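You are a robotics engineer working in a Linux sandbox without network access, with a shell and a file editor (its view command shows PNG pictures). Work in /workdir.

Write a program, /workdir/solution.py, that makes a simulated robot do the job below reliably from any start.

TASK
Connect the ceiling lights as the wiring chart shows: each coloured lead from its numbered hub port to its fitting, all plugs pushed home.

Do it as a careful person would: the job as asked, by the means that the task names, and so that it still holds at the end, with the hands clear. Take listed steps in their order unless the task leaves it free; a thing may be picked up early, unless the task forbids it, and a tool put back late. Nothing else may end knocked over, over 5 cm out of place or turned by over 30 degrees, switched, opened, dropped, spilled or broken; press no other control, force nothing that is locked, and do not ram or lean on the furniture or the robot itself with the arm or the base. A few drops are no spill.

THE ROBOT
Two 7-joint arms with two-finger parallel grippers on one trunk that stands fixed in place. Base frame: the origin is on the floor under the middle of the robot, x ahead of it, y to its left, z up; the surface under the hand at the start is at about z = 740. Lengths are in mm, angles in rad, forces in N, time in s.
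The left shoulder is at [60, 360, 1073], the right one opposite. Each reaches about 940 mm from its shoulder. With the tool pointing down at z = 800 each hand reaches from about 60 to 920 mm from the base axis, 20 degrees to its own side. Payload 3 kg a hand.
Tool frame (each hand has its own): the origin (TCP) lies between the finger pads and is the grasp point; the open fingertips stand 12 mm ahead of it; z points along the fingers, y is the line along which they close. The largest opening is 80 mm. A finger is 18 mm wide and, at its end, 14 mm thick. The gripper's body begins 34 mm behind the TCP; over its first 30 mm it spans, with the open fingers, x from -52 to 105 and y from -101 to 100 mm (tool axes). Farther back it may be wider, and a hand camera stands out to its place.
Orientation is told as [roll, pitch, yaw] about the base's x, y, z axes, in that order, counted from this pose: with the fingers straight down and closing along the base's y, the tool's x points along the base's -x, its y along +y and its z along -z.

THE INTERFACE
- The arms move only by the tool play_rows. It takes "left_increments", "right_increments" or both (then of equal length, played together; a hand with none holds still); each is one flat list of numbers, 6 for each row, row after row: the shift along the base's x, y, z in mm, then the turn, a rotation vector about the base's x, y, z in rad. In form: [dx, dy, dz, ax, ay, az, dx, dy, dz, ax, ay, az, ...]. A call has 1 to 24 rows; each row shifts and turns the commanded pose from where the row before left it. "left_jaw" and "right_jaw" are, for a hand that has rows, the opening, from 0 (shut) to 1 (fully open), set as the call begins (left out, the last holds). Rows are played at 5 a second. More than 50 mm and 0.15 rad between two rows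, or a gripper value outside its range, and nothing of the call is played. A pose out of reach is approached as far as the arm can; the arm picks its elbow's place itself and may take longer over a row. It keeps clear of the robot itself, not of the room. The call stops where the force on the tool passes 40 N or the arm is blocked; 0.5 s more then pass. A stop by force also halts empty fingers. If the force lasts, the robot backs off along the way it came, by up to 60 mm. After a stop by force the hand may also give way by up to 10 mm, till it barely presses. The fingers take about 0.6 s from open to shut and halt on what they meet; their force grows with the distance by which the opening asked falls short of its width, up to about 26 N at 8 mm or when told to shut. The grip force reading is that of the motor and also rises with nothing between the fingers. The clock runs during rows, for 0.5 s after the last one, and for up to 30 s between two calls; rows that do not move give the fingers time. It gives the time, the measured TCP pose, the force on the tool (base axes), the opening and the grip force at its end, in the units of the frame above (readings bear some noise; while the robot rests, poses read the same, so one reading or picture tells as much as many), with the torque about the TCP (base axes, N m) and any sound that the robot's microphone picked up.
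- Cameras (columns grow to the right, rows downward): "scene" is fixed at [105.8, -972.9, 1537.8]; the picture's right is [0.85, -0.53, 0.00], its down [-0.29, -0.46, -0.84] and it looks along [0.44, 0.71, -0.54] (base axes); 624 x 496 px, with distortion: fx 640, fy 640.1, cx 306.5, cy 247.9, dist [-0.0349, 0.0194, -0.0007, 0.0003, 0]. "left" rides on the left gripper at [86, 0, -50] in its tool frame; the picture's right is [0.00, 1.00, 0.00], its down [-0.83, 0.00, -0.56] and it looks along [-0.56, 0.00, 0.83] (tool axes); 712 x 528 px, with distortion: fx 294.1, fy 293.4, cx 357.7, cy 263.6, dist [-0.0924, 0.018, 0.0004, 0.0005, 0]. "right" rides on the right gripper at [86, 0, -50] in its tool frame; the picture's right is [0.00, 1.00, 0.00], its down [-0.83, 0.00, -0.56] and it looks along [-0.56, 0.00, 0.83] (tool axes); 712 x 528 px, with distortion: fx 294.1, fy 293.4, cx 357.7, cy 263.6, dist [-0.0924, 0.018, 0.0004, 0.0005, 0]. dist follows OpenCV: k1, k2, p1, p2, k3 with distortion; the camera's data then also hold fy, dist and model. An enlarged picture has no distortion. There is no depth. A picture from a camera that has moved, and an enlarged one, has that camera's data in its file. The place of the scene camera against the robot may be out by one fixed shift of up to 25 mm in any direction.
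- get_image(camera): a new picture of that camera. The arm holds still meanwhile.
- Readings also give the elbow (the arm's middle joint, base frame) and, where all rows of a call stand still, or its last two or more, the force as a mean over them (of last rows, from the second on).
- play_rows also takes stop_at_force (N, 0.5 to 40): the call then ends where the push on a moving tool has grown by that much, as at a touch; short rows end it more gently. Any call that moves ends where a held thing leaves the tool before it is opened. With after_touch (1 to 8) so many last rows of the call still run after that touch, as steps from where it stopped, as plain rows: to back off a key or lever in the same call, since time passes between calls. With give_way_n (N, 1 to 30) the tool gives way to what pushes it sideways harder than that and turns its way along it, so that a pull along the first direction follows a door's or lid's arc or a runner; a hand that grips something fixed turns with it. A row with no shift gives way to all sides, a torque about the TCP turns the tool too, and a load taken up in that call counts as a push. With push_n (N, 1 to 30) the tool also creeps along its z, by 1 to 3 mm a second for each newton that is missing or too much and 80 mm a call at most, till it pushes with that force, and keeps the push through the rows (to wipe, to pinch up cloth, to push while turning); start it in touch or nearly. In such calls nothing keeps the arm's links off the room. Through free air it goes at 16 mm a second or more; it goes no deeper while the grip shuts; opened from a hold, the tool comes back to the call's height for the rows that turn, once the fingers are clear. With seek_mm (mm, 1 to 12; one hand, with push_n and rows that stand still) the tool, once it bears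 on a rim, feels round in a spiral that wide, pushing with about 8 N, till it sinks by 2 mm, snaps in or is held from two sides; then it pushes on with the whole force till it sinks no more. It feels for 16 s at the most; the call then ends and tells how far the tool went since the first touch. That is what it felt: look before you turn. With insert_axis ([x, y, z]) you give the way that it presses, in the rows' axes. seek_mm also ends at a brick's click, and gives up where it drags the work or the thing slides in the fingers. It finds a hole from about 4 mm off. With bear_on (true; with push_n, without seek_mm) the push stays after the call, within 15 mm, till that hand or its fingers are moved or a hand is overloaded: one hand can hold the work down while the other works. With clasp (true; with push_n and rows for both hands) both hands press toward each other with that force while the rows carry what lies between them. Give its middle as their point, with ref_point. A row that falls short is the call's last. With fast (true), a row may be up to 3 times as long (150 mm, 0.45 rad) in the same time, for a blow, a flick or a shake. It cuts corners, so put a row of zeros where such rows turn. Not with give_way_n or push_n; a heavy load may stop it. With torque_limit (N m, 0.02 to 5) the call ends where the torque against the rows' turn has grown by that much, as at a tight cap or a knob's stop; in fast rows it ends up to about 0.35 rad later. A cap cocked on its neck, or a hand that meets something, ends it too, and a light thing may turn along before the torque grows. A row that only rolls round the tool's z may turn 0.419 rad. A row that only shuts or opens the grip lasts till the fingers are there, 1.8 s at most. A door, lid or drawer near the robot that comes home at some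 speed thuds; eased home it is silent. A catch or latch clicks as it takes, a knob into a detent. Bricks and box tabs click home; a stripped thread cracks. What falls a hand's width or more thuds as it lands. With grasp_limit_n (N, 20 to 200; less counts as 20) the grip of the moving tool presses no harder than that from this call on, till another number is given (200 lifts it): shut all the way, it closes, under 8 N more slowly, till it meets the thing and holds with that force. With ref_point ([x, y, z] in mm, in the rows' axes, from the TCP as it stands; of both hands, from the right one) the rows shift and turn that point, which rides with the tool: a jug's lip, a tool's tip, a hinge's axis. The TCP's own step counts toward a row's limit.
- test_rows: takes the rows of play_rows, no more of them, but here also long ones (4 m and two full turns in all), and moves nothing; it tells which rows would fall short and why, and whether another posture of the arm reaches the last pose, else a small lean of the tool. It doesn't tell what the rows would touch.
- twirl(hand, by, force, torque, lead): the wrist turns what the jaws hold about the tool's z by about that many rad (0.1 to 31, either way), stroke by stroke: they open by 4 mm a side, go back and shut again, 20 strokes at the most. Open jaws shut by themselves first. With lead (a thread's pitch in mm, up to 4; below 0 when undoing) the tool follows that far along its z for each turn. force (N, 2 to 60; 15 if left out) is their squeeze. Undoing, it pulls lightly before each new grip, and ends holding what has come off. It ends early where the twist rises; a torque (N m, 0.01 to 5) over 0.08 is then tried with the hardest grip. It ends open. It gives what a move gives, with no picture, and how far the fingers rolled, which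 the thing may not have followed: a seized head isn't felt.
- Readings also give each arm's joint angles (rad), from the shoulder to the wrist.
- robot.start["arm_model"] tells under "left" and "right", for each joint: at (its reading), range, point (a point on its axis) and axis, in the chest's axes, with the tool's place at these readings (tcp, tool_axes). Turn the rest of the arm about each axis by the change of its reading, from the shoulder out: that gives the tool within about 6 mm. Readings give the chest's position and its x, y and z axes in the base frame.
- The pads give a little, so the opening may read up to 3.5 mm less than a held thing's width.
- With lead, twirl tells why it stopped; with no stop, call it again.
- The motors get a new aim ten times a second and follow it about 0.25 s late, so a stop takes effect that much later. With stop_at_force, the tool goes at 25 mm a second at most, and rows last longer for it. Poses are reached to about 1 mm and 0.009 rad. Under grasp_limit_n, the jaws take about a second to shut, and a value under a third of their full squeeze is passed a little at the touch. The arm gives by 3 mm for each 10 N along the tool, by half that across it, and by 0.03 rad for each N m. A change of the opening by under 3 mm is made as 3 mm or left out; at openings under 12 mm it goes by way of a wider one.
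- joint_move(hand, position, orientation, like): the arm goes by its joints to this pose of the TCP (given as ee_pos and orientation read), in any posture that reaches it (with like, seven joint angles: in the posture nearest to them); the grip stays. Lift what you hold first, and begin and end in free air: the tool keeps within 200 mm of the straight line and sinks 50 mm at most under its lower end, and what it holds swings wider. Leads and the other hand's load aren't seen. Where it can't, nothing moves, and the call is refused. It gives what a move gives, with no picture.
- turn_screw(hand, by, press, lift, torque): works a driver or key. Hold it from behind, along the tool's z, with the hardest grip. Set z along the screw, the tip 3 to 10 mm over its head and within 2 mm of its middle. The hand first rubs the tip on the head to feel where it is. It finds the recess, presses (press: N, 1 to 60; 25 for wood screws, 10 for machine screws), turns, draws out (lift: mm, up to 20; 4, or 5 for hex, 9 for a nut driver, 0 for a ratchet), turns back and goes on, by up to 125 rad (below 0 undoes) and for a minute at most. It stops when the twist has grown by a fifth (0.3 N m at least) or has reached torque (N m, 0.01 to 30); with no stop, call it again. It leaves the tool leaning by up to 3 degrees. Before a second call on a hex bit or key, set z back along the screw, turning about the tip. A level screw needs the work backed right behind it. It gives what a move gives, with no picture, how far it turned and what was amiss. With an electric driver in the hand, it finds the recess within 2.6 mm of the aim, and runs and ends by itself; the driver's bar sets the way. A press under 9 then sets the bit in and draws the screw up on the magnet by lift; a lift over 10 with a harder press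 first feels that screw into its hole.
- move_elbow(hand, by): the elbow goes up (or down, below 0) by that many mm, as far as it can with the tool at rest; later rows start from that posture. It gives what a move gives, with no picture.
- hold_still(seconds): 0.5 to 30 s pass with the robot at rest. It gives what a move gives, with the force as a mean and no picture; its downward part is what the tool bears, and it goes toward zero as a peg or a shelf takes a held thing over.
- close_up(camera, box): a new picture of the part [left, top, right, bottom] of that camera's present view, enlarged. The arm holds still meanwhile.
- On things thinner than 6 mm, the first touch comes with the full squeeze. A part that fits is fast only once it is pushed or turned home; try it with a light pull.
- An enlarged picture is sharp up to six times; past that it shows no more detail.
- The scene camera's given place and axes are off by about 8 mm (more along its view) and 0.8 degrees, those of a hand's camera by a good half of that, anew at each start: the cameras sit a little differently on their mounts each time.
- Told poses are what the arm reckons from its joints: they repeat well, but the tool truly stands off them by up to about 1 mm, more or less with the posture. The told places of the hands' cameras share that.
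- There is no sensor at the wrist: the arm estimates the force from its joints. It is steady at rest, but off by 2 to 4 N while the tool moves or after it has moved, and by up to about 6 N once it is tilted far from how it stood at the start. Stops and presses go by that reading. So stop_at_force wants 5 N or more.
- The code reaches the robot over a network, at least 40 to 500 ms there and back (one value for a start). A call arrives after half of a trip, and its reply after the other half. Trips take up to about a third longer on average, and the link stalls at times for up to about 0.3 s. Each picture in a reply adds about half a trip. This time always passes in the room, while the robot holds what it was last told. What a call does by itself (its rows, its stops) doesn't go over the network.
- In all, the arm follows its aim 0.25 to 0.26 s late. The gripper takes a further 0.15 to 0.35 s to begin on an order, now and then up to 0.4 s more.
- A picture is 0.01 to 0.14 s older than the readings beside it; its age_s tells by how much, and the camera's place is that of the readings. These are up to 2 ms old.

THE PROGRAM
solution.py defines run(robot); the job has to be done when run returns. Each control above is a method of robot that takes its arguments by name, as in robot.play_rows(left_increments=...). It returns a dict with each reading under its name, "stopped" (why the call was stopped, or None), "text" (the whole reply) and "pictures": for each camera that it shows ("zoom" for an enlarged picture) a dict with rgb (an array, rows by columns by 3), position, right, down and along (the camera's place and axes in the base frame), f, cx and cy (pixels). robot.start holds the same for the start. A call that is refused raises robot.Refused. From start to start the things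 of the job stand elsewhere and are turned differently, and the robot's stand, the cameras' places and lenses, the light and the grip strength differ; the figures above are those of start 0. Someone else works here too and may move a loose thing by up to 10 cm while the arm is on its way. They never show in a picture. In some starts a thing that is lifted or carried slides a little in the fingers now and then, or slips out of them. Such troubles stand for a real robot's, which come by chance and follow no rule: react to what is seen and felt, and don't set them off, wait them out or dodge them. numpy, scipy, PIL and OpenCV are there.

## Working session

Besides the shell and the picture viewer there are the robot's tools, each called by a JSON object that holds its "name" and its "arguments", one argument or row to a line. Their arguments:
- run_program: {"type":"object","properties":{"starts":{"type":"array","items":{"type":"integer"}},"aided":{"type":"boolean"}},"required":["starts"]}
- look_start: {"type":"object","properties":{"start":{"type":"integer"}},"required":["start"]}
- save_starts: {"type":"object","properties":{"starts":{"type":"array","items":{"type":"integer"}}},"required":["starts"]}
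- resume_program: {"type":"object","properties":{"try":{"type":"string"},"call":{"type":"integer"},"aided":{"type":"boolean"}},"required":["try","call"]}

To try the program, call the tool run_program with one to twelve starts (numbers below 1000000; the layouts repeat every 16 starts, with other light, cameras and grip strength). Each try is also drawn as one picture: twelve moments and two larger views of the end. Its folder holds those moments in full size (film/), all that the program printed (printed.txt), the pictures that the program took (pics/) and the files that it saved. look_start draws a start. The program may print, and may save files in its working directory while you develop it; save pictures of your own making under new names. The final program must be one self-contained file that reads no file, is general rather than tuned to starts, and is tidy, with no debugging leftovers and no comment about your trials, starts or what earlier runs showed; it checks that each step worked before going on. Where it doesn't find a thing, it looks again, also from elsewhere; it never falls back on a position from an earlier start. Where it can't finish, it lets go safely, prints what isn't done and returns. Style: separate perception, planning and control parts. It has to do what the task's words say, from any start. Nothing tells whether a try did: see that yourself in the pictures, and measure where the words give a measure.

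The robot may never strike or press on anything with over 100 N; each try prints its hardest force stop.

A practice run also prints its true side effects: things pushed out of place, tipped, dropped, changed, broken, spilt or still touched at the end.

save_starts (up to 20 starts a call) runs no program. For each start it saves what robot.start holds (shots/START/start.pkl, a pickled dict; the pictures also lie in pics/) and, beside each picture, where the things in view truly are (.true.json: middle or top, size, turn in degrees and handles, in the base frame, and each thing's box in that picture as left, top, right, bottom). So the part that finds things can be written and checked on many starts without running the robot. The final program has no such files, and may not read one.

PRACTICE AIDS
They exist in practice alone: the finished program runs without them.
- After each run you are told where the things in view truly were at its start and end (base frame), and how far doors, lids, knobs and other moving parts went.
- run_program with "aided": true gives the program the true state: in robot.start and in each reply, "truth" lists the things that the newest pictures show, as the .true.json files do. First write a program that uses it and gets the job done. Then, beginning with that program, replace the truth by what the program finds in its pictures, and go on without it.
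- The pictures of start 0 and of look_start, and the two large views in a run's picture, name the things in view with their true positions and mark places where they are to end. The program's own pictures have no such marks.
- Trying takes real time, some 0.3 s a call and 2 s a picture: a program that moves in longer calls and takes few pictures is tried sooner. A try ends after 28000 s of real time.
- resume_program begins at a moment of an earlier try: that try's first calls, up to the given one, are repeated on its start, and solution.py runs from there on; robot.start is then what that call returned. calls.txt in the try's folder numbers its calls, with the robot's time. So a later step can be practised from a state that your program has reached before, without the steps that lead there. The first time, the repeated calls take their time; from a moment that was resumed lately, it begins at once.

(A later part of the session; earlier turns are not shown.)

View /workdir/v/m.png

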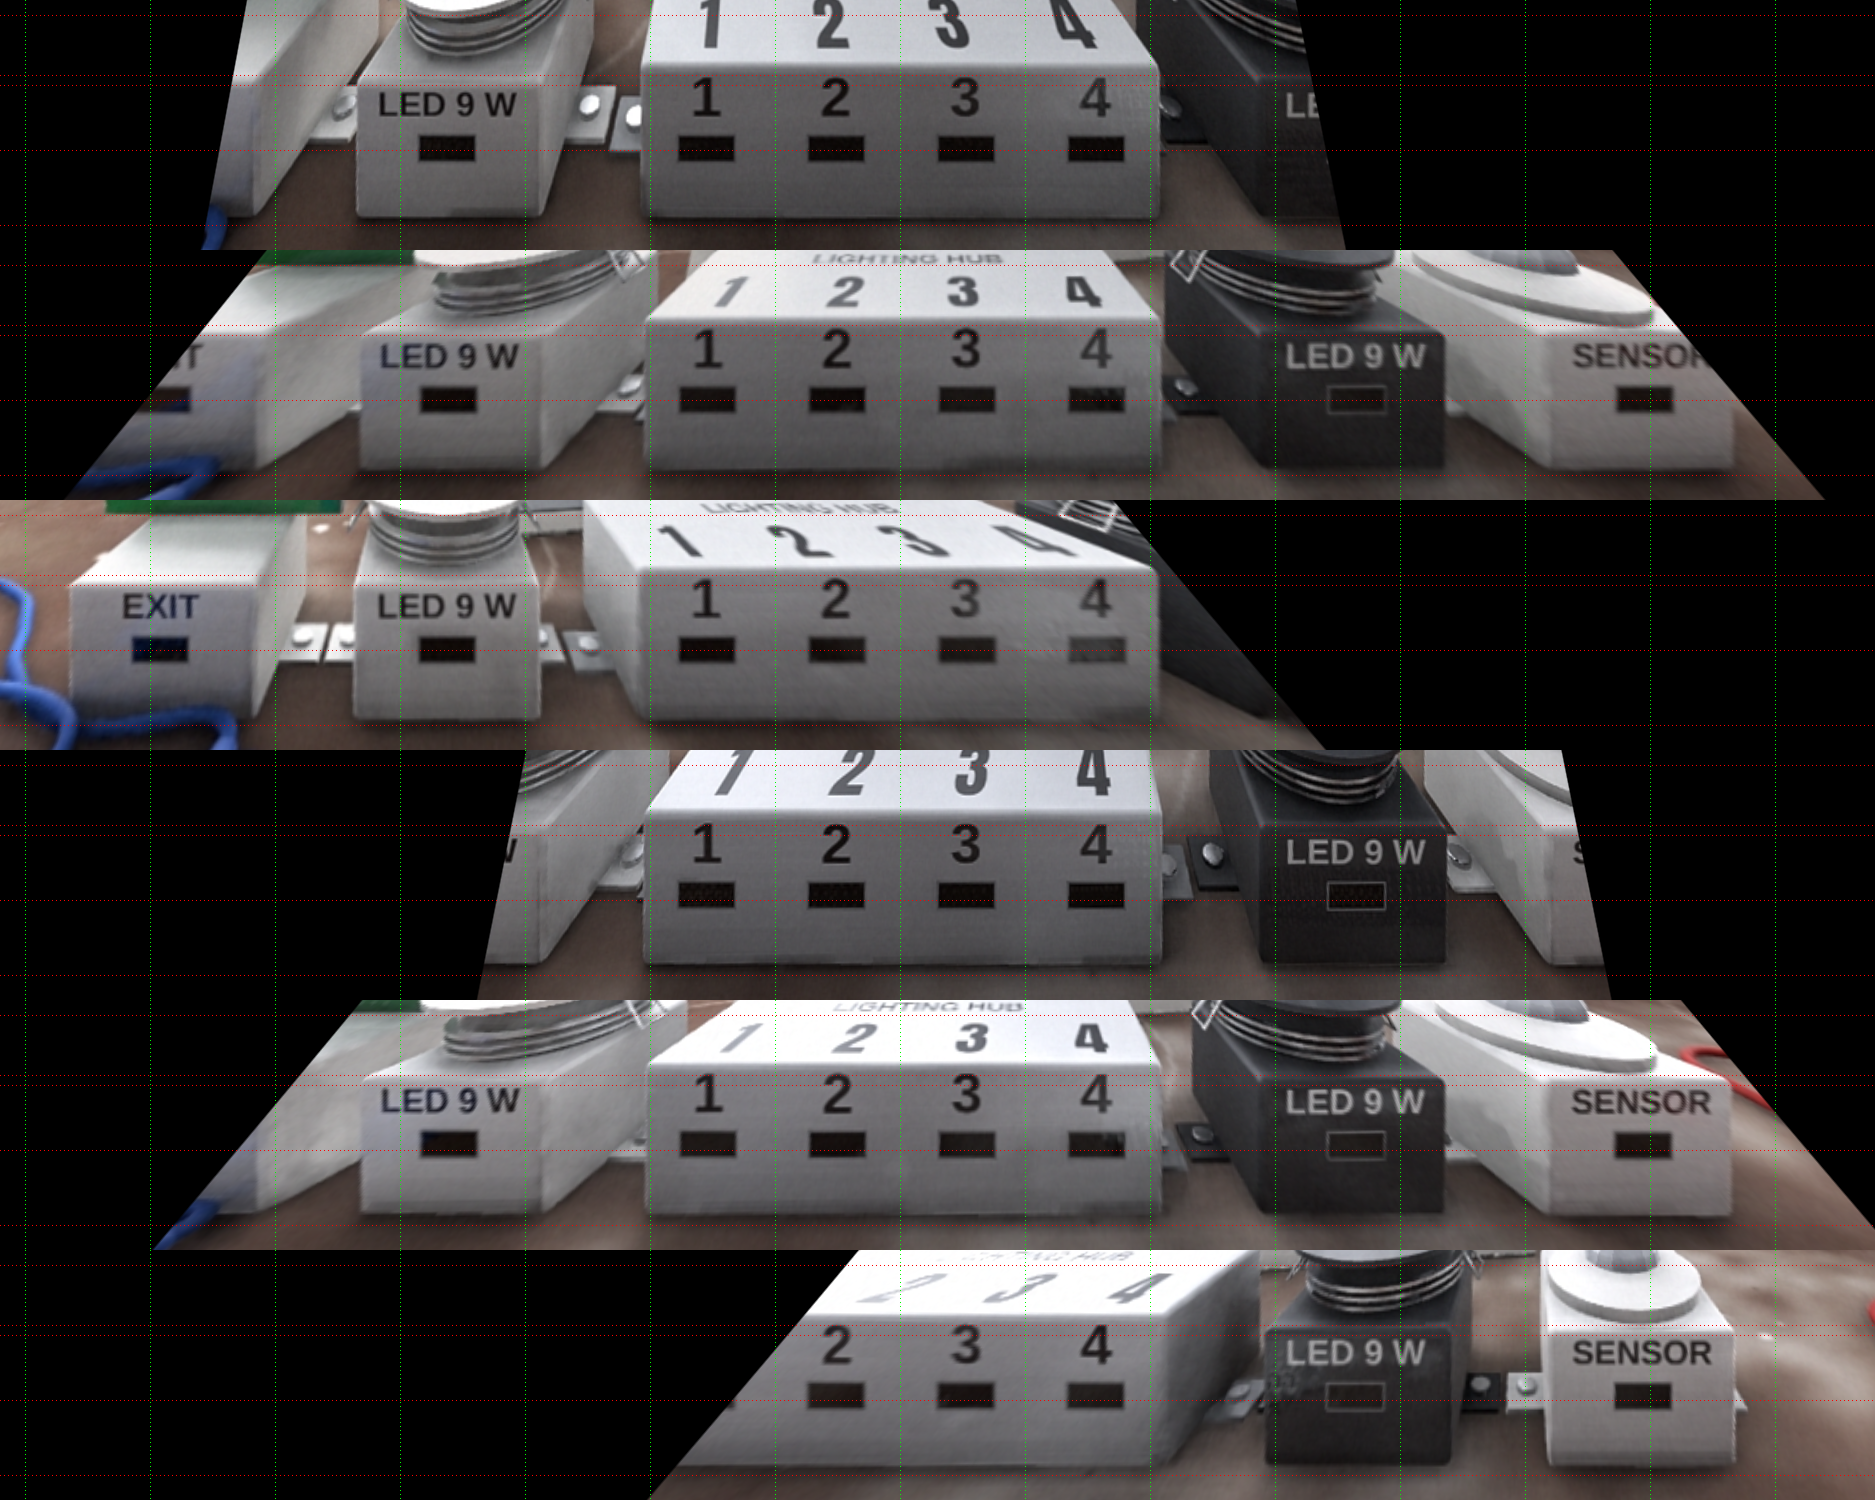

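View /workdir/v/m2.png

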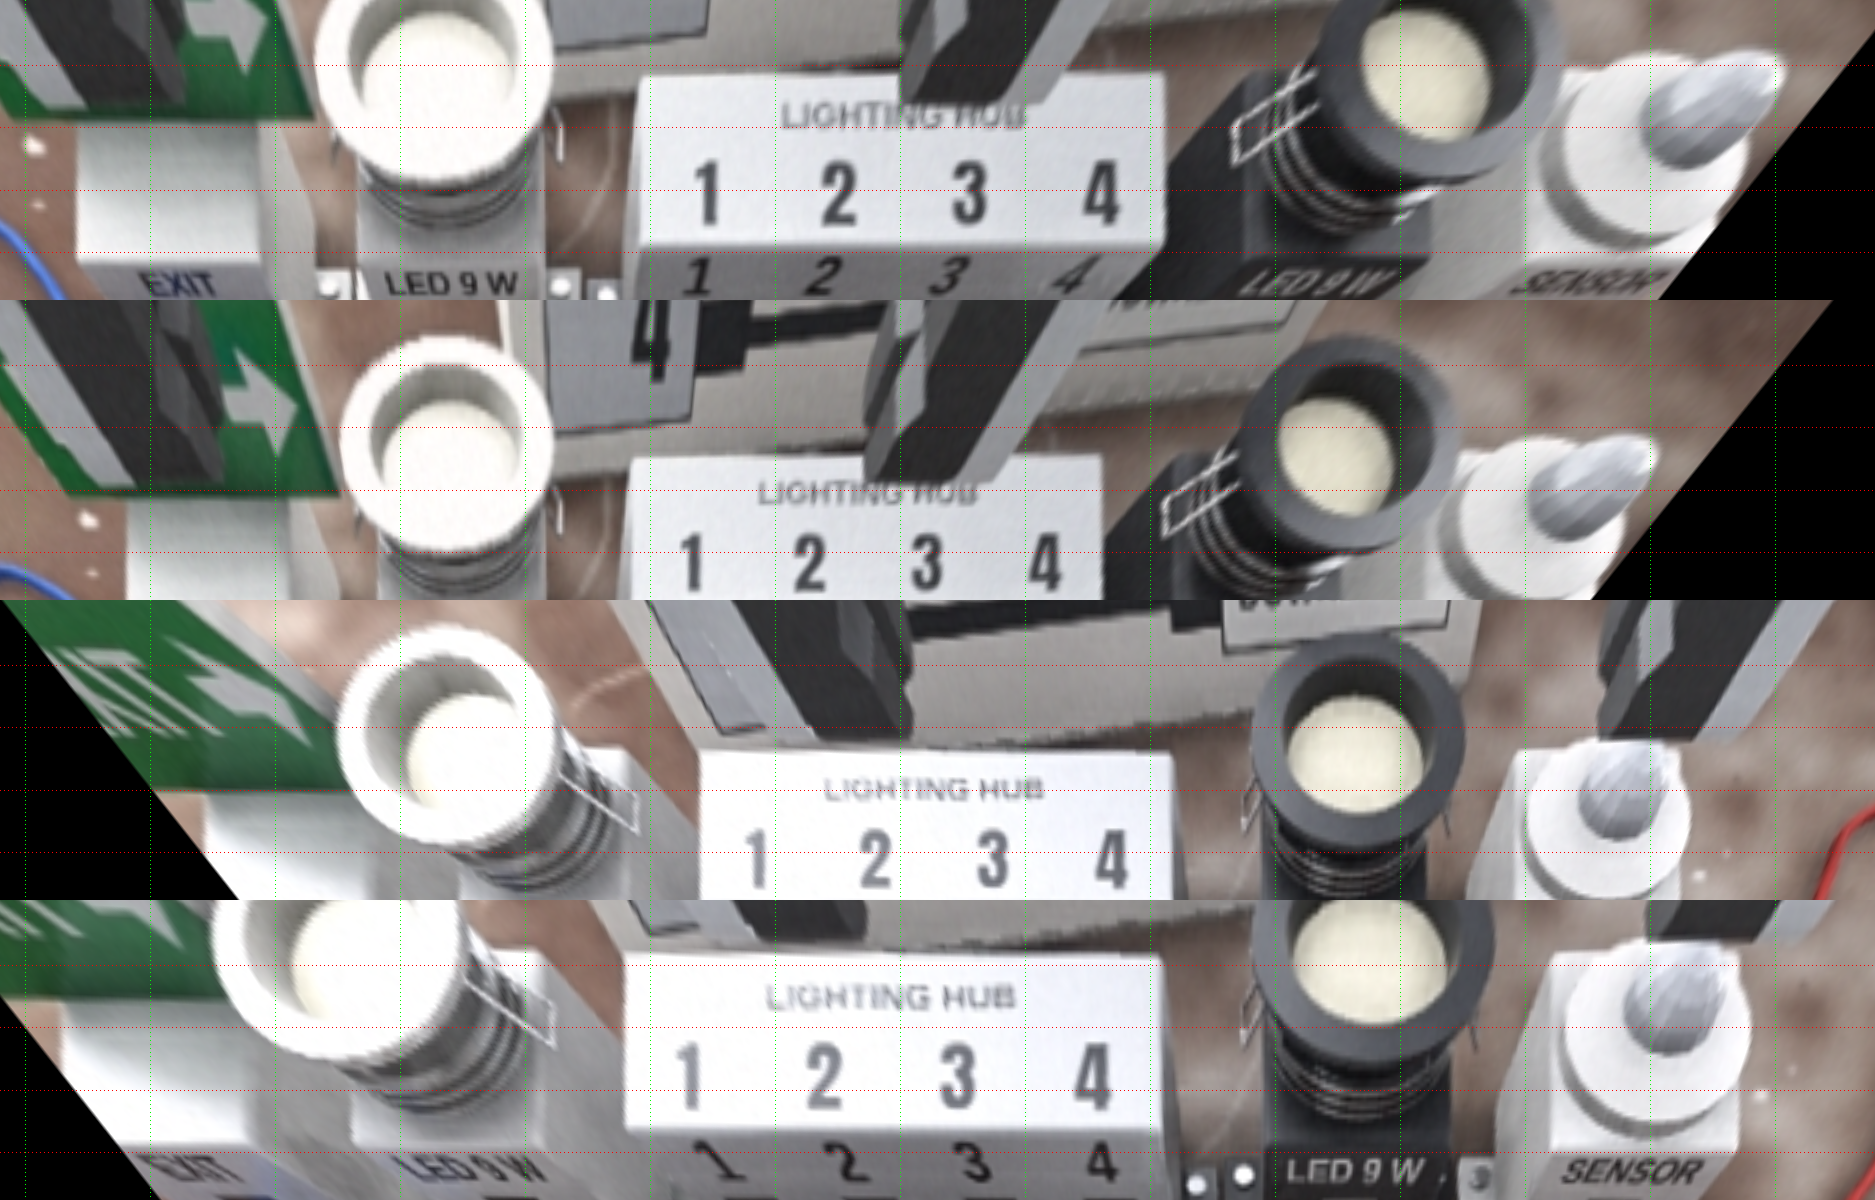

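```bash
cd /workdir; ls; ls dev v runs | head -120; cat dev/base.py dev/geo.py dev/ba.py dev/mont.py
```

```text
dev
pics
runs
shots
solution.py
start0
v
dev:
X.pkl
ba.py
base.py
dims.py
geo.py
mont.py

runs:
002_start0
003_start0
004_start0
005_start0
006_start0
007_start1
007_start10
007_start13
007_start3

v:
left0.png
left1.png
left2.png
left3.png
m.png
m2.png
right0.png
right1.png
right2.png
right3.png
scene0.png
scene1.png
scene2.png
scene3.png
import numpy as np, cv2, pickle
from scipy.spatial.transform import Rotation as Rot
R0=np.diag([-1.,1.,-1.])
def R_of(rpy): return Rot.from_euler('xyz',rpy).as_matrix()@R0
def rpy_of(R): return Rot.from_matrix(R@R0.T).as_euler('xyz')
def Rtool(yaw,tilt=0.0):
    # tilt>0: fingers point toward the tool's -x side (forward at yaw 0)
    return Rot.from_euler('z',yaw).as_matrix()@Rot.from_euler('y',-tilt).as_matrix()@R0
class Rig:
    def __init__(s,robot):
        s.r=robot; s.last=robot.start; s.n=0
        s.cmd={h:s.pose(h) for h in('left','right')}
    def pose(s,h): return np.array(s.last[h+'_ee_pos'],float),R_of(s.last[h+'_orientation'])
    def move(s,h,p,R=None,step=45.,jaw=None,**kw):
        p0,Ra=s.pose(h)
        if R is None: R=Ra
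        d=np.array(p,float)-p0; w=Rot.from_matrix(R@Ra.T).as_rotvec()
        n=int(max(1,np.ceil(np.linalg.norm(d)/step),np.ceil(np.linalg.norm(w)/0.14)))
        row=list(d/n)+list(w/n)
        while n>0:
            k=min(n,24); n-=k
            a={h+'_increments':[float(v) for v in row*k]}
            if jaw is not None: a[h+'_jaw']=jaw
            s.last=s.r.play_rows(**a,**kw)
            if s.last['stopped']: print('stopped',s.last['stopped']); break
        return s.last
import numpy as np, cv2, json, pickle
from PIL import Image
class Cam:
    def __init__(s,p):
        s.rgb=p.get('rgb'); s.pos=np.array(p['position'],float)
        R=np.array([p['right'],p['down'],p['along']],float); u,_,vt=np.linalg.svd(R); s.R=u@vt
        s.K=np.array([[p['f'],0,p['cx']],[0,p.get('fy',p['f']),p['cy']],[0,0,1.]])
        s.d=np.array(p.get('dist',np.zeros(5)),float)
    def proj(s,P):
        P=np.asarray(P,float); q=(P-s.pos)@s.R.T
        x=q[...,0]/q[...,2]; y=q[...,1]/q[...,2]; r=x*x+y*y; k1,k2,p1,p2,k3=s.d
        g=1+r*(k1+r*(k2+r*k3))
        xd=x*g+2*p1*x*y+p2*(r+2*x*x); yd=y*g+p1*(r+2*y*y)+2*p2*x*y
        return np.stack([s.K[0,0]*xd+s.K[0,2],s.K[1,1]*yd+s.K[1,2]],-1)
    def ray(s,uv):
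        uv=np.asarray(uv,float).reshape(-1,1,2)
        n=cv2.undistortPointsIter(uv,s.K,s.d,None,None,(3,50,1e-9)).reshape(-1,2)
        d=np.c_[n,np.ones(len(n))]@s.R
        return d/np.linalg.norm(d,axis=1,keepdims=True)
    def onz(s,uv,z):
        d=s.ray(uv); return s.pos+d*((z-s.pos[2])/d[:,2])[:,None]
    def onx(s,uv,x):
        d=s.ray(uv); return s.pos+d*((x-s.pos[0])/d[:,0])[:,None]
    def sample(s,P):
        uv=s.proj(P).astype(np.float32)
        return cv2.remap(s.rgb,uv[...,0],uv[...,1],cv2.INTER_LINEAR)
def load(f):
    p=json.load(open(f.replace('.png','.json'))); p['rgb']=np.array(Image.open(f).convert('RGB')); return Cam(p)
def tri(cs,uvs):
    A=np.zeros((3,3));b=np.zeros(3)
    for c,uv in zip(cs,uvs):
        d=c.ray(uv)[0]; M=np.eye(3)-np.outer(d,d); A+=M; b+=M@c.pos
    return np.linalg.solve(A,b)
import sys; sys.path.insert(0,'dev')
from geo import *
from scipy.spatial.transform import Rotation as Rot
from scipy.optimize import least_squares
import itertools, time
def feats(c):
    g=cv2.cvtColor(c.rgb,cv2.COLOR_RGB2GRAY)
    m=np.zeros_like(g); m[:335]=255; m[:470,290:420]=255
    k,d=cv2.SIFT_create(contrastThreshold=0.01,enable_precise_upscale=True).detectAndCompute(g,m)
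    uv=np.array([p.pt for p in k]); return c.ray(uv)@c.R.T,d
def rays(c,n,x):
    R=Rot.from_rotvec(x[:3]).as_matrix()
    return c.pos+x[3:6]@c.R, n@R.T@c.R
def gap(a,na,b,nb,x):
    pa,da=rays(a,na,x); pb,db=rays(b,nb,x)
    w=np.cross(da,db); s=np.linalg.norm(w,axis=1); base=pb-pa
    ta=np.einsum('ij,ij->i',np.cross(base,db),w)/s**2; tb=np.einsum('ij,ij->i',np.cross(base,da),w)/s**2
    return (w@base)/s/np.hypot(ta,tb)*294,ta,tb,pa+da*ta[:,None]
def calib(cs):
    F=[feats(c) for c in cs]; M=[]
    for i,j in itertools.combinations(range(len(cs)),2):
        mm=[m for m,n in cv2.BFMatcher().knnMatch(F[i][1],F[j][1],k=2) if m.distance<0.75*n.distance]
        if not mm: continue
        na=F[i][0][[m.queryIdx for m in mm]]; nb=F[j][0][[m.trainIdx for m in mm]]
        e,ta,tb,P=gap(cs[i],na,cs[j],nb,np.zeros(6))
        k=(abs(e)<10)&(ta>80)&(tb>80)&(ta<900)&(tb<900)
        if k.sum()>3: M.append((i,j,na[k],nb[k]))
    def f(x): return np.concatenate([gap(cs[i],na,cs[j],nb,x)[0] for i,j,na,nb in M])
    x=np.zeros(6)
    for s in (2,0.5):
        r=least_squares(f,x,loss='cauchy',f_scale=s,x_scale=[.003]*3+[1]*3); x=r.x
    e=f(x); P=np.vstack([gap(cs[i],na,cs[j],nb,x)[3] for i,j,na,nb in M])[abs(e)<1]
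    z=P[(abs(P[:,2]-740)<6)&(P[:,0]<770),2]
    sd=np.sqrt(np.diag(np.linalg.inv(r.jac.T@r.jac)))*0.4
    print(len(e),np.median(abs(e)).round(2),np.degrees(x[:3]).round(2),x[3:].round(2),'sd',np.degrees(sd[:3]).round(2),sd[3:].round(2),'table',len(z),np.median(z).round(2))
    return x
def fix(c,x):
    import copy; c=copy.copy(c); R=Rot.from_rotvec(x[:3]).as_matrix()
    c.pos=c.pos+x[3:6]@c.R; c.R=R.T@c.R; return c
if __name__=='__main__':
  X={}
  for s in (1,3,10,13):
    V=pickle.load(open(f'runs/007_start{s}/views.pkl','rb'))
    for h in('left','right'):
        cs=[Cam(v['pic']) for v in V if v['hand']==h and v['tag'] in('survey','row','chart')]
        t=time.time(); X[s,h]=calib(cs)
  pickle.dump(X,open('dev/X.pkl','wb'))
  ims=[]
  for (s,h),x in X.items():
    V=pickle.load(open(f'runs/007_start{s}/views.pkl','rb'))
    v=[v for v in V if v['hand']==h and v['tag']=='fingers'][0]
    c=fix(Cam(v['pic']),x); p,R=v['pose']
    ys=np.arange(-60,60,0.15); zs=np.arange(-12,18,0.15)
    G=np.stack(np.broadcast_arrays(9.,ys[None,:],zs[:,None]),-1)@R.T+p
    im=c.sample(G).copy()
    for y in(-54,-49,-40,40,49,54): im[::3,int(round((y+60)/.15))]=(255,0,0)
    for z in(-5,12): im[int(round((z+12)/.15)),::3]=(255,0,0)
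    ims.append(im)
  Image.fromarray(np.hstack([np.vstack(ims[:4]),np.vstack(ims[4:])])).save('v/m.png')
import sys
from PIL import Image
out=sys.argv[1]; cols=int(sys.argv[2]); fs=sys.argv[3:]
rot=False; sc=1.0
while fs[0].startswith('-'):
    if fs[0]=='-r': rot=True
    else: sc=float(fs[0][2:])
    fs=fs[1:]
ims=[Image.open(f).convert('RGB') for f in fs]
if rot: ims=[i.rotate(180) for i in ims]
if sc!=1: ims=[i.resize((int(i.size[0]*sc),int(i.size[1]*sc)),Image.LANCZOS) for i in ims]
w=max(i.size[0] for i in ims);h=max(i.size[1] for i in ims)
o=Image.new('RGB',(cols*w,((len(ims)+cols-1)//cols)*h))
for k,i in enumerate(ims): o.paste(i,((k%cols)*w,(k//cols)*h))
o.save(out)
```

```bash
cd /workdir; cat solution.py; ls shots/0 shots/0/pics; cat shots/0/pics/000_left.true.json | head -80
```

```text
import numpy as np, cv2, pickle
from scipy.spatial.transform import Rotation as Rot
R0=np.diag([-1.,1.,-1.])
def R_of(rpy): return Rot.from_euler('xyz',rpy).as_matrix()@R0
def rpy_of(R): return Rot.from_matrix(R@R0.T).as_euler('xyz')
def Rtool(yaw,tilt=0.0):
    # tilt>0: fingers point toward the tool's -x side (forward at yaw 0)
    return Rot.from_euler('z',yaw).as_matrix()@Rot.from_euler('y',-tilt).as_matrix()@R0
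class Rig:
    def __init__(s,robot):
        s.r=robot; s.last=robot.start; s.n=0
        s.cmd={h:s.pose(h) for h in('left','right')}
    def pose(s,h): return np.array(s.last[h+'_ee_pos'],float),R_of(s.last[h+'_orientation'])
    def move(s,h,p,R=None,step=45.,jaw=None,**kw):
        p0,Ra=s.pose(h)
        if R is None: R=Ra
        d=np.array(p,float)-p0; w=Rot.from_matrix(R@Ra.T).as_rotvec()
        n=int(max(1,np.ceil(np.linalg.norm(d)/step),np.ceil(np.linalg.norm(w)/0.14)))
        row=list(d/n)+list(w/n)
        while n>0:
            k=min(n,24); n-=k
            a={h+'_increments':[float(v) for v in row*k]}
            if jaw is not None: a[h+'_jaw']=jaw
            s.last=s.r.play_rows(**a,**kw)
            if s.last['stopped']: print('stopped',s.last['stopped']); break
        return s.last
import numpy as np, cv2, json, pickle
from PIL import Image
class Cam:
    def __init__(s,p):
        s.rgb=p.get('rgb'); s.pos=np.array(p['position'],float)
        R=np.array([p['right'],p['down'],p['along']],float); u,_,vt=np.linalg.svd(R); s.R=u@vt
        s.K=np.array([[p['f'],0,p['cx']],[0,p.get('fy',p['f']),p['cy']],[0,0,1.]])
        s.d=np.array(p.get('dist',np.zeros(5)),float)
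    def proj(s,P):
        P=np.asarray(P,float); q=(P-s.pos)@s.R.T
        x=q[...,0]/q[...,2]; y=q[...,1]/q[...,2]; r=x*x+y*y; k1,k2,p1,p2,k3=s.d
        g=1+r*(k1+r*(k2+r*k3))
        xd=x*g+2*p1*x*y+p2*(r+2*x*x); yd=y*g+p1*(r+2*y*y)+2*p2*x*y
        return np.stack([s.K[0,0]*xd+s.K[0,2],s.K[1,1]*yd+s.K[1,2]],-1)
    def ray(s,uv):
        uv=np.asarray(uv,float).reshape(-1,1,2)
        n=cv2.undistortPointsIter(uv,s.K,s.d,None,None,(3,50,1e-9)).reshape(-1,2)
        d=np.c_[n,np.ones(len(n))]@s.R
        return d/np.linalg.norm(d,axis=1,keepdims=True)
    def onz(s,uv,z):
        d=s.ray(uv); return s.pos+d*((z-s.pos[2])/d[:,2])[:,None]
    def onx(s,uv,x):
        d=s.ray(uv); return s.pos+d*((x-s.pos[0])/d[:,0])[:,None]
    def sample(s,P):
        uv=s.proj(P).astype(np.float32)
        return cv2.remap(s.rgb,uv[...,0],uv[...,1],cv2.INTER_LINEAR)
def load(f):
    p=json.load(open(f.replace('.png','.json'))); p['rgb']=np.array(Image.open(f).convert('RGB')); return Cam(p)
def tri(cs,uvs):
    A=np.zeros((3,3));b=np.zeros(3)
    for c,uv in zip(cs,uvs):
        d=c.ray(uv)[0]; M=np.eye(3)-np.outer(d,d); A+=M; b+=M@c.pos
    return np.linalg.solve(A,b)
def run(robot):
    g=Rig(robot)
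    out=[]
    def snap(tag,h,box=None):
        r=robot.get_image(camera=h) if box is None else robot.close_up(camera=h,box=box)
        p=list(r['pictures'].values())[0]
        out.append(dict(tag=tag,hand=h,pic=p,truth=r.get('truth'),pose=g.pose(h),keys=[k for k in r.keys()],opening=g.last[h+'_opening']))
    for h,s in (('left',1),('right',-1)):
        o='right' if s>0 else 'left'
        g.move(o,[450,-s*520,1050],Rtool(0,0))
        g.move(h,[620,s*430,980],Rtool(0,0)); snap('survey',h); snap('fingers',h,[190,290,520,534-6])
        g.move(h,[620,s*140,980],Rtool(0,0)); snap('survey',h)
        g.move(h,[640,s*60,1050],Rtool(0,0.7)); snap('chart',h); snap('chartz',h,[156,60,556,356])
        g.move(h,[690,s*20-30,890],Rtool(s*0.0,0.3)); snap('row',h)
        g.move(h,[690,s*220-30,890],Rtool(0,0.3)); snap('row',h)
        g.move(h,[690,s*260-30,890],Rtool(-s*0.6,0.3)); snap('row',h)
        g.move(h,[690,s*60-30,890],Rtool(s*0.6,0.3)); snap('row',h)
        g.move(h,[600,s*300,1000],Rtool(0,0))
    print(out[0]['keys'])
    pickle.dump(out,open('views.pkl','wb'))
shots/0:
pics
start.pkl

shots/0/pics:
000_left.json
000_left.png
000_left.true.json
000_right.json
000_right.png
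000_right.true.json
000_scene.json
000_scene.png
000_scene.true.json
{"time_s": 0.0, "things": [{"name": "white lead", "centre": [679.0, -192.0, 744.0], "corners": [[649.0, -78.0, 749.0], [598.0, -106.0, 749.0], [701.0, -285.0, 743.0], [743.0, -267.0, 743.0]], "top_z": 749.0, "box": [-6, 165, 88, 266]}, {"name": "white plug", "centre": [631.0, -46.0, 749.0], "size": [28.0, 18.0, 53.0], "yaw": 29.0, "tilt": 90, "foot_top_z": [740.0, 758.0], "box": [77, 172, 124, 213]}, {"name": "white plug", "centre": [580.0, -74.0, 749.0], "size": [28.0, 18.0, 53.0], "yaw": 29.0, "tilt": 90, "foot_top_z": [740.0, 758.0], "box": [33, 128, 85, 174]}, {"name": "red lead", "centre": [788.0, -453.0, 744.0], "corners": [[682.0, -400.0, 749.0], [670.0, -457.0, 749.0], [870.0, -494.0, 743.0], [885.0, -448.0, 743.0]], "top_z": 749.0}, {"name": "red plug", "centre": [647.0, -392.0, 749.0], "size": [28.0, 18.0, 53.0], "yaw": 77.0, "tilt": 90, "foot_top_z": [740.0, 758.0]}, {"name": "red plug", "centre": [634.0, -449.0, 749.0], "size": [28.0, 18.0, 53.0], "yaw": 77.0, "tilt": 90, "foot_top_z": [740.0, 758.0]}, {"name": "blue lead", "centre": [750.0, 412.0, 744.0], "corners": [[835.0, 449.0, 743.0], [633.0, 422.0, 749.0], [643.0, 364.0, 749.0], [840.0, 406.0, 743.0]], "top_z": 749.0, "box": [433, 193, 495, 324]}, {"name": "blue plug", "centre": [597.0, 415.0, 749.0], "size": [28.0, 18.0, 53.0], "yaw": 100.0, "tilt": 90, "foot_top_z": [740.0, 758.0], "box": [477, 132, 513, 194]}, {"name": "blue plug", "centre": [607.0, 358.0, 750.0], "size": [28.0, 18.0, 53.0], "yaw": 100.0, "tilt": 91, "foot_top_z": [740.0, 759.0], "box": [427, 140, 458, 201]}, {"name": "black lead", "centre": [586.0, 275.0, 744.0], "corners": [[554.0, 369.0, 743.0], [520.0, 347.0, 743.0], [619.0, 161.0, 749.0], [669.0, 191.0, 749.0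]], "top_z": 749.0, "box": [264, 72, 465, 219]}, {"name": "black plug", "centre": [637.0, 130.0, 749.0], "size": [28.0, 18.0, 53.0], "yaw": -149.0, "tilt": 90, "foot_top_z": [740.0, 758.0], "box": [217, 170, 269, 212]}, {"name": "black plug", "centre": [687.0, 159.0, 749.0], "size": [28.0, 18.0, 53.0], "yaw": -149.0, "tilt": 90, "foot_top_z": [740.0, 758.0], "box": [250, 211, 299, 247]}]}
```

```bash
cd /workdir; ls start0/pics runs/007_start1 runs/007_start1/*; python3 dev/mont.py v/m.png 2 start0/pics/000_scene.png start0/pics/000_left.png start0/pics/000_right.png
```

```text
runs/007_start1/calls.txt
runs/007_start1/film.png
runs/007_start1/printed.txt
runs/007_start1/solution.py
runs/007_start1/views.pkl

runs/007_start1:
calls.txt
film
film.png
pics
printed.txt
solution.py
views.pkl

runs/007_start1/film:
00_0s.png
01_6s.png
02_6s.png
03_12s.png
04_19s.png
05_19s.png
06_26s.png
07_26s.png
08_33s.png
09_38s.png
10_38s.png
11_41s.png

runs/007_start1/pics:
000_left.json
000_left.png
000_right.json
000_right.png
000_scene.json
000_scene.png
003_left.json
003_left.png
004_zoom.json
004_zoom.png
007_left.json
007_left.png
009_left.json
009_left.png
010_zoom.json
010_zoom.png
012_left.json
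012_left.png
015_left.json
015_left.png
017_left.json
017_left.png
019_left.json
019_left.png
024_right.json
024_right.png
025_zoom.json
025_zoom.png
028_right.json
028_right.png
030_right.json
030_right.png
031_zoom.json
031_zoom.png
033_right.json
033_right.png
036_right.json
036_right.png
038_right.json
038_right.png
041_right.json
041_right.png

start0/pics:
000_left.json
000_left.png
000_right.json
000_right.png
000_scene.json
000_scene.png
```

View /workdir/v/m.png

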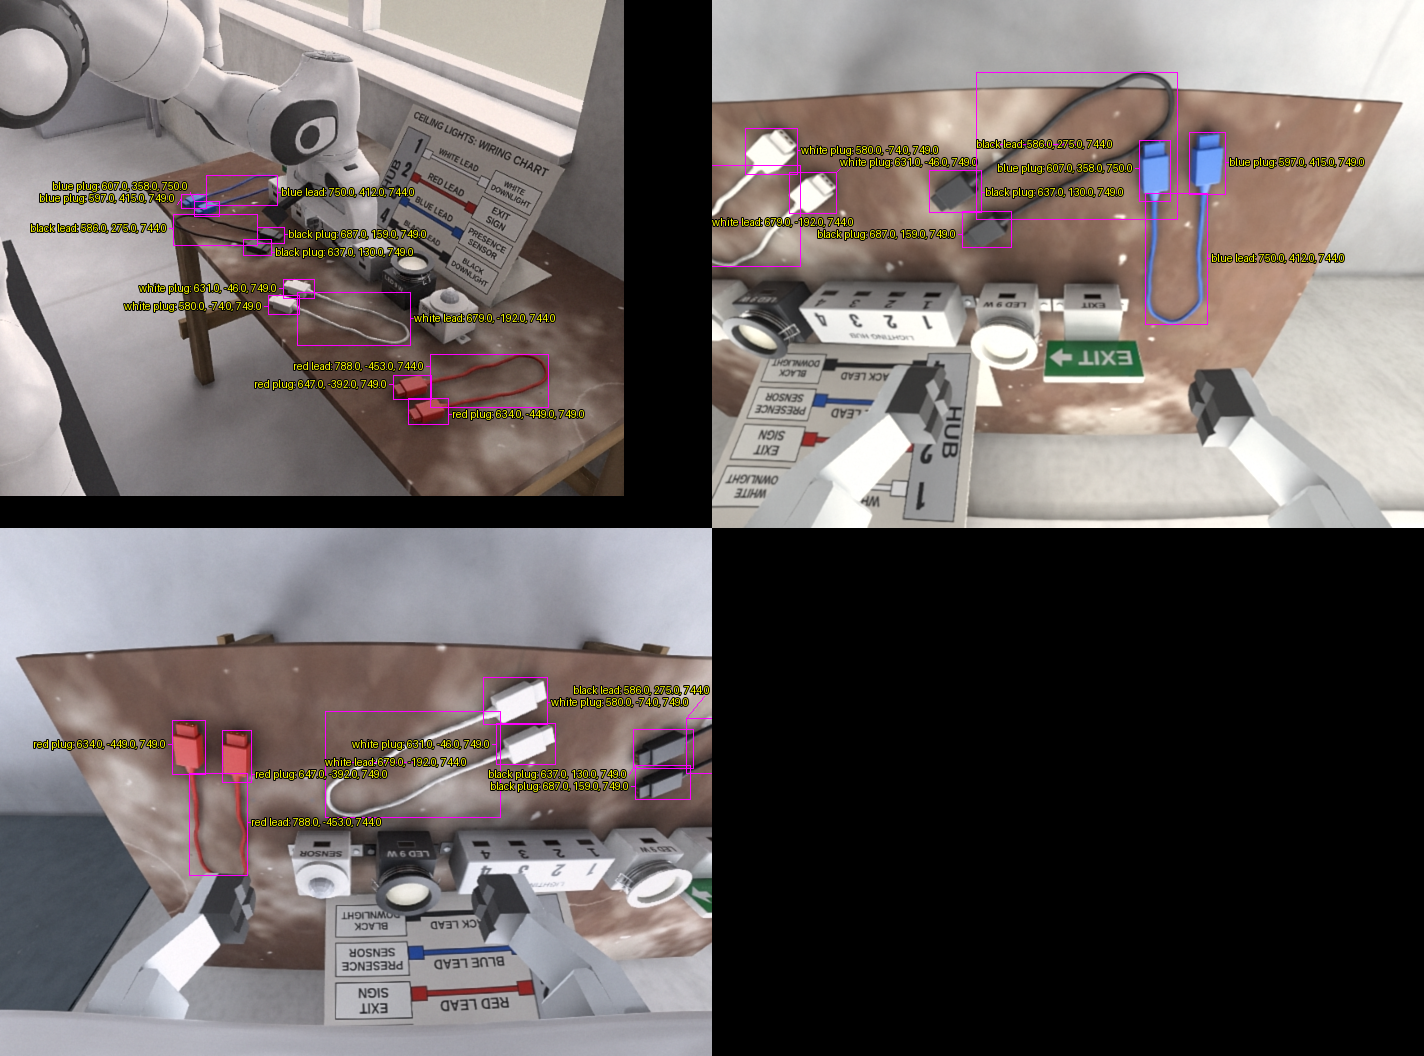

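```bash
cd /workdir; python3 dev/mont.py v/m.png 4 -r -s0.62 $(for s in 0 1 2 3 4 5 6 7 8 9 10 11 12 13 14 15; do echo shots/$s/pics/000_left.png; done)
```

```text
(no output)
```

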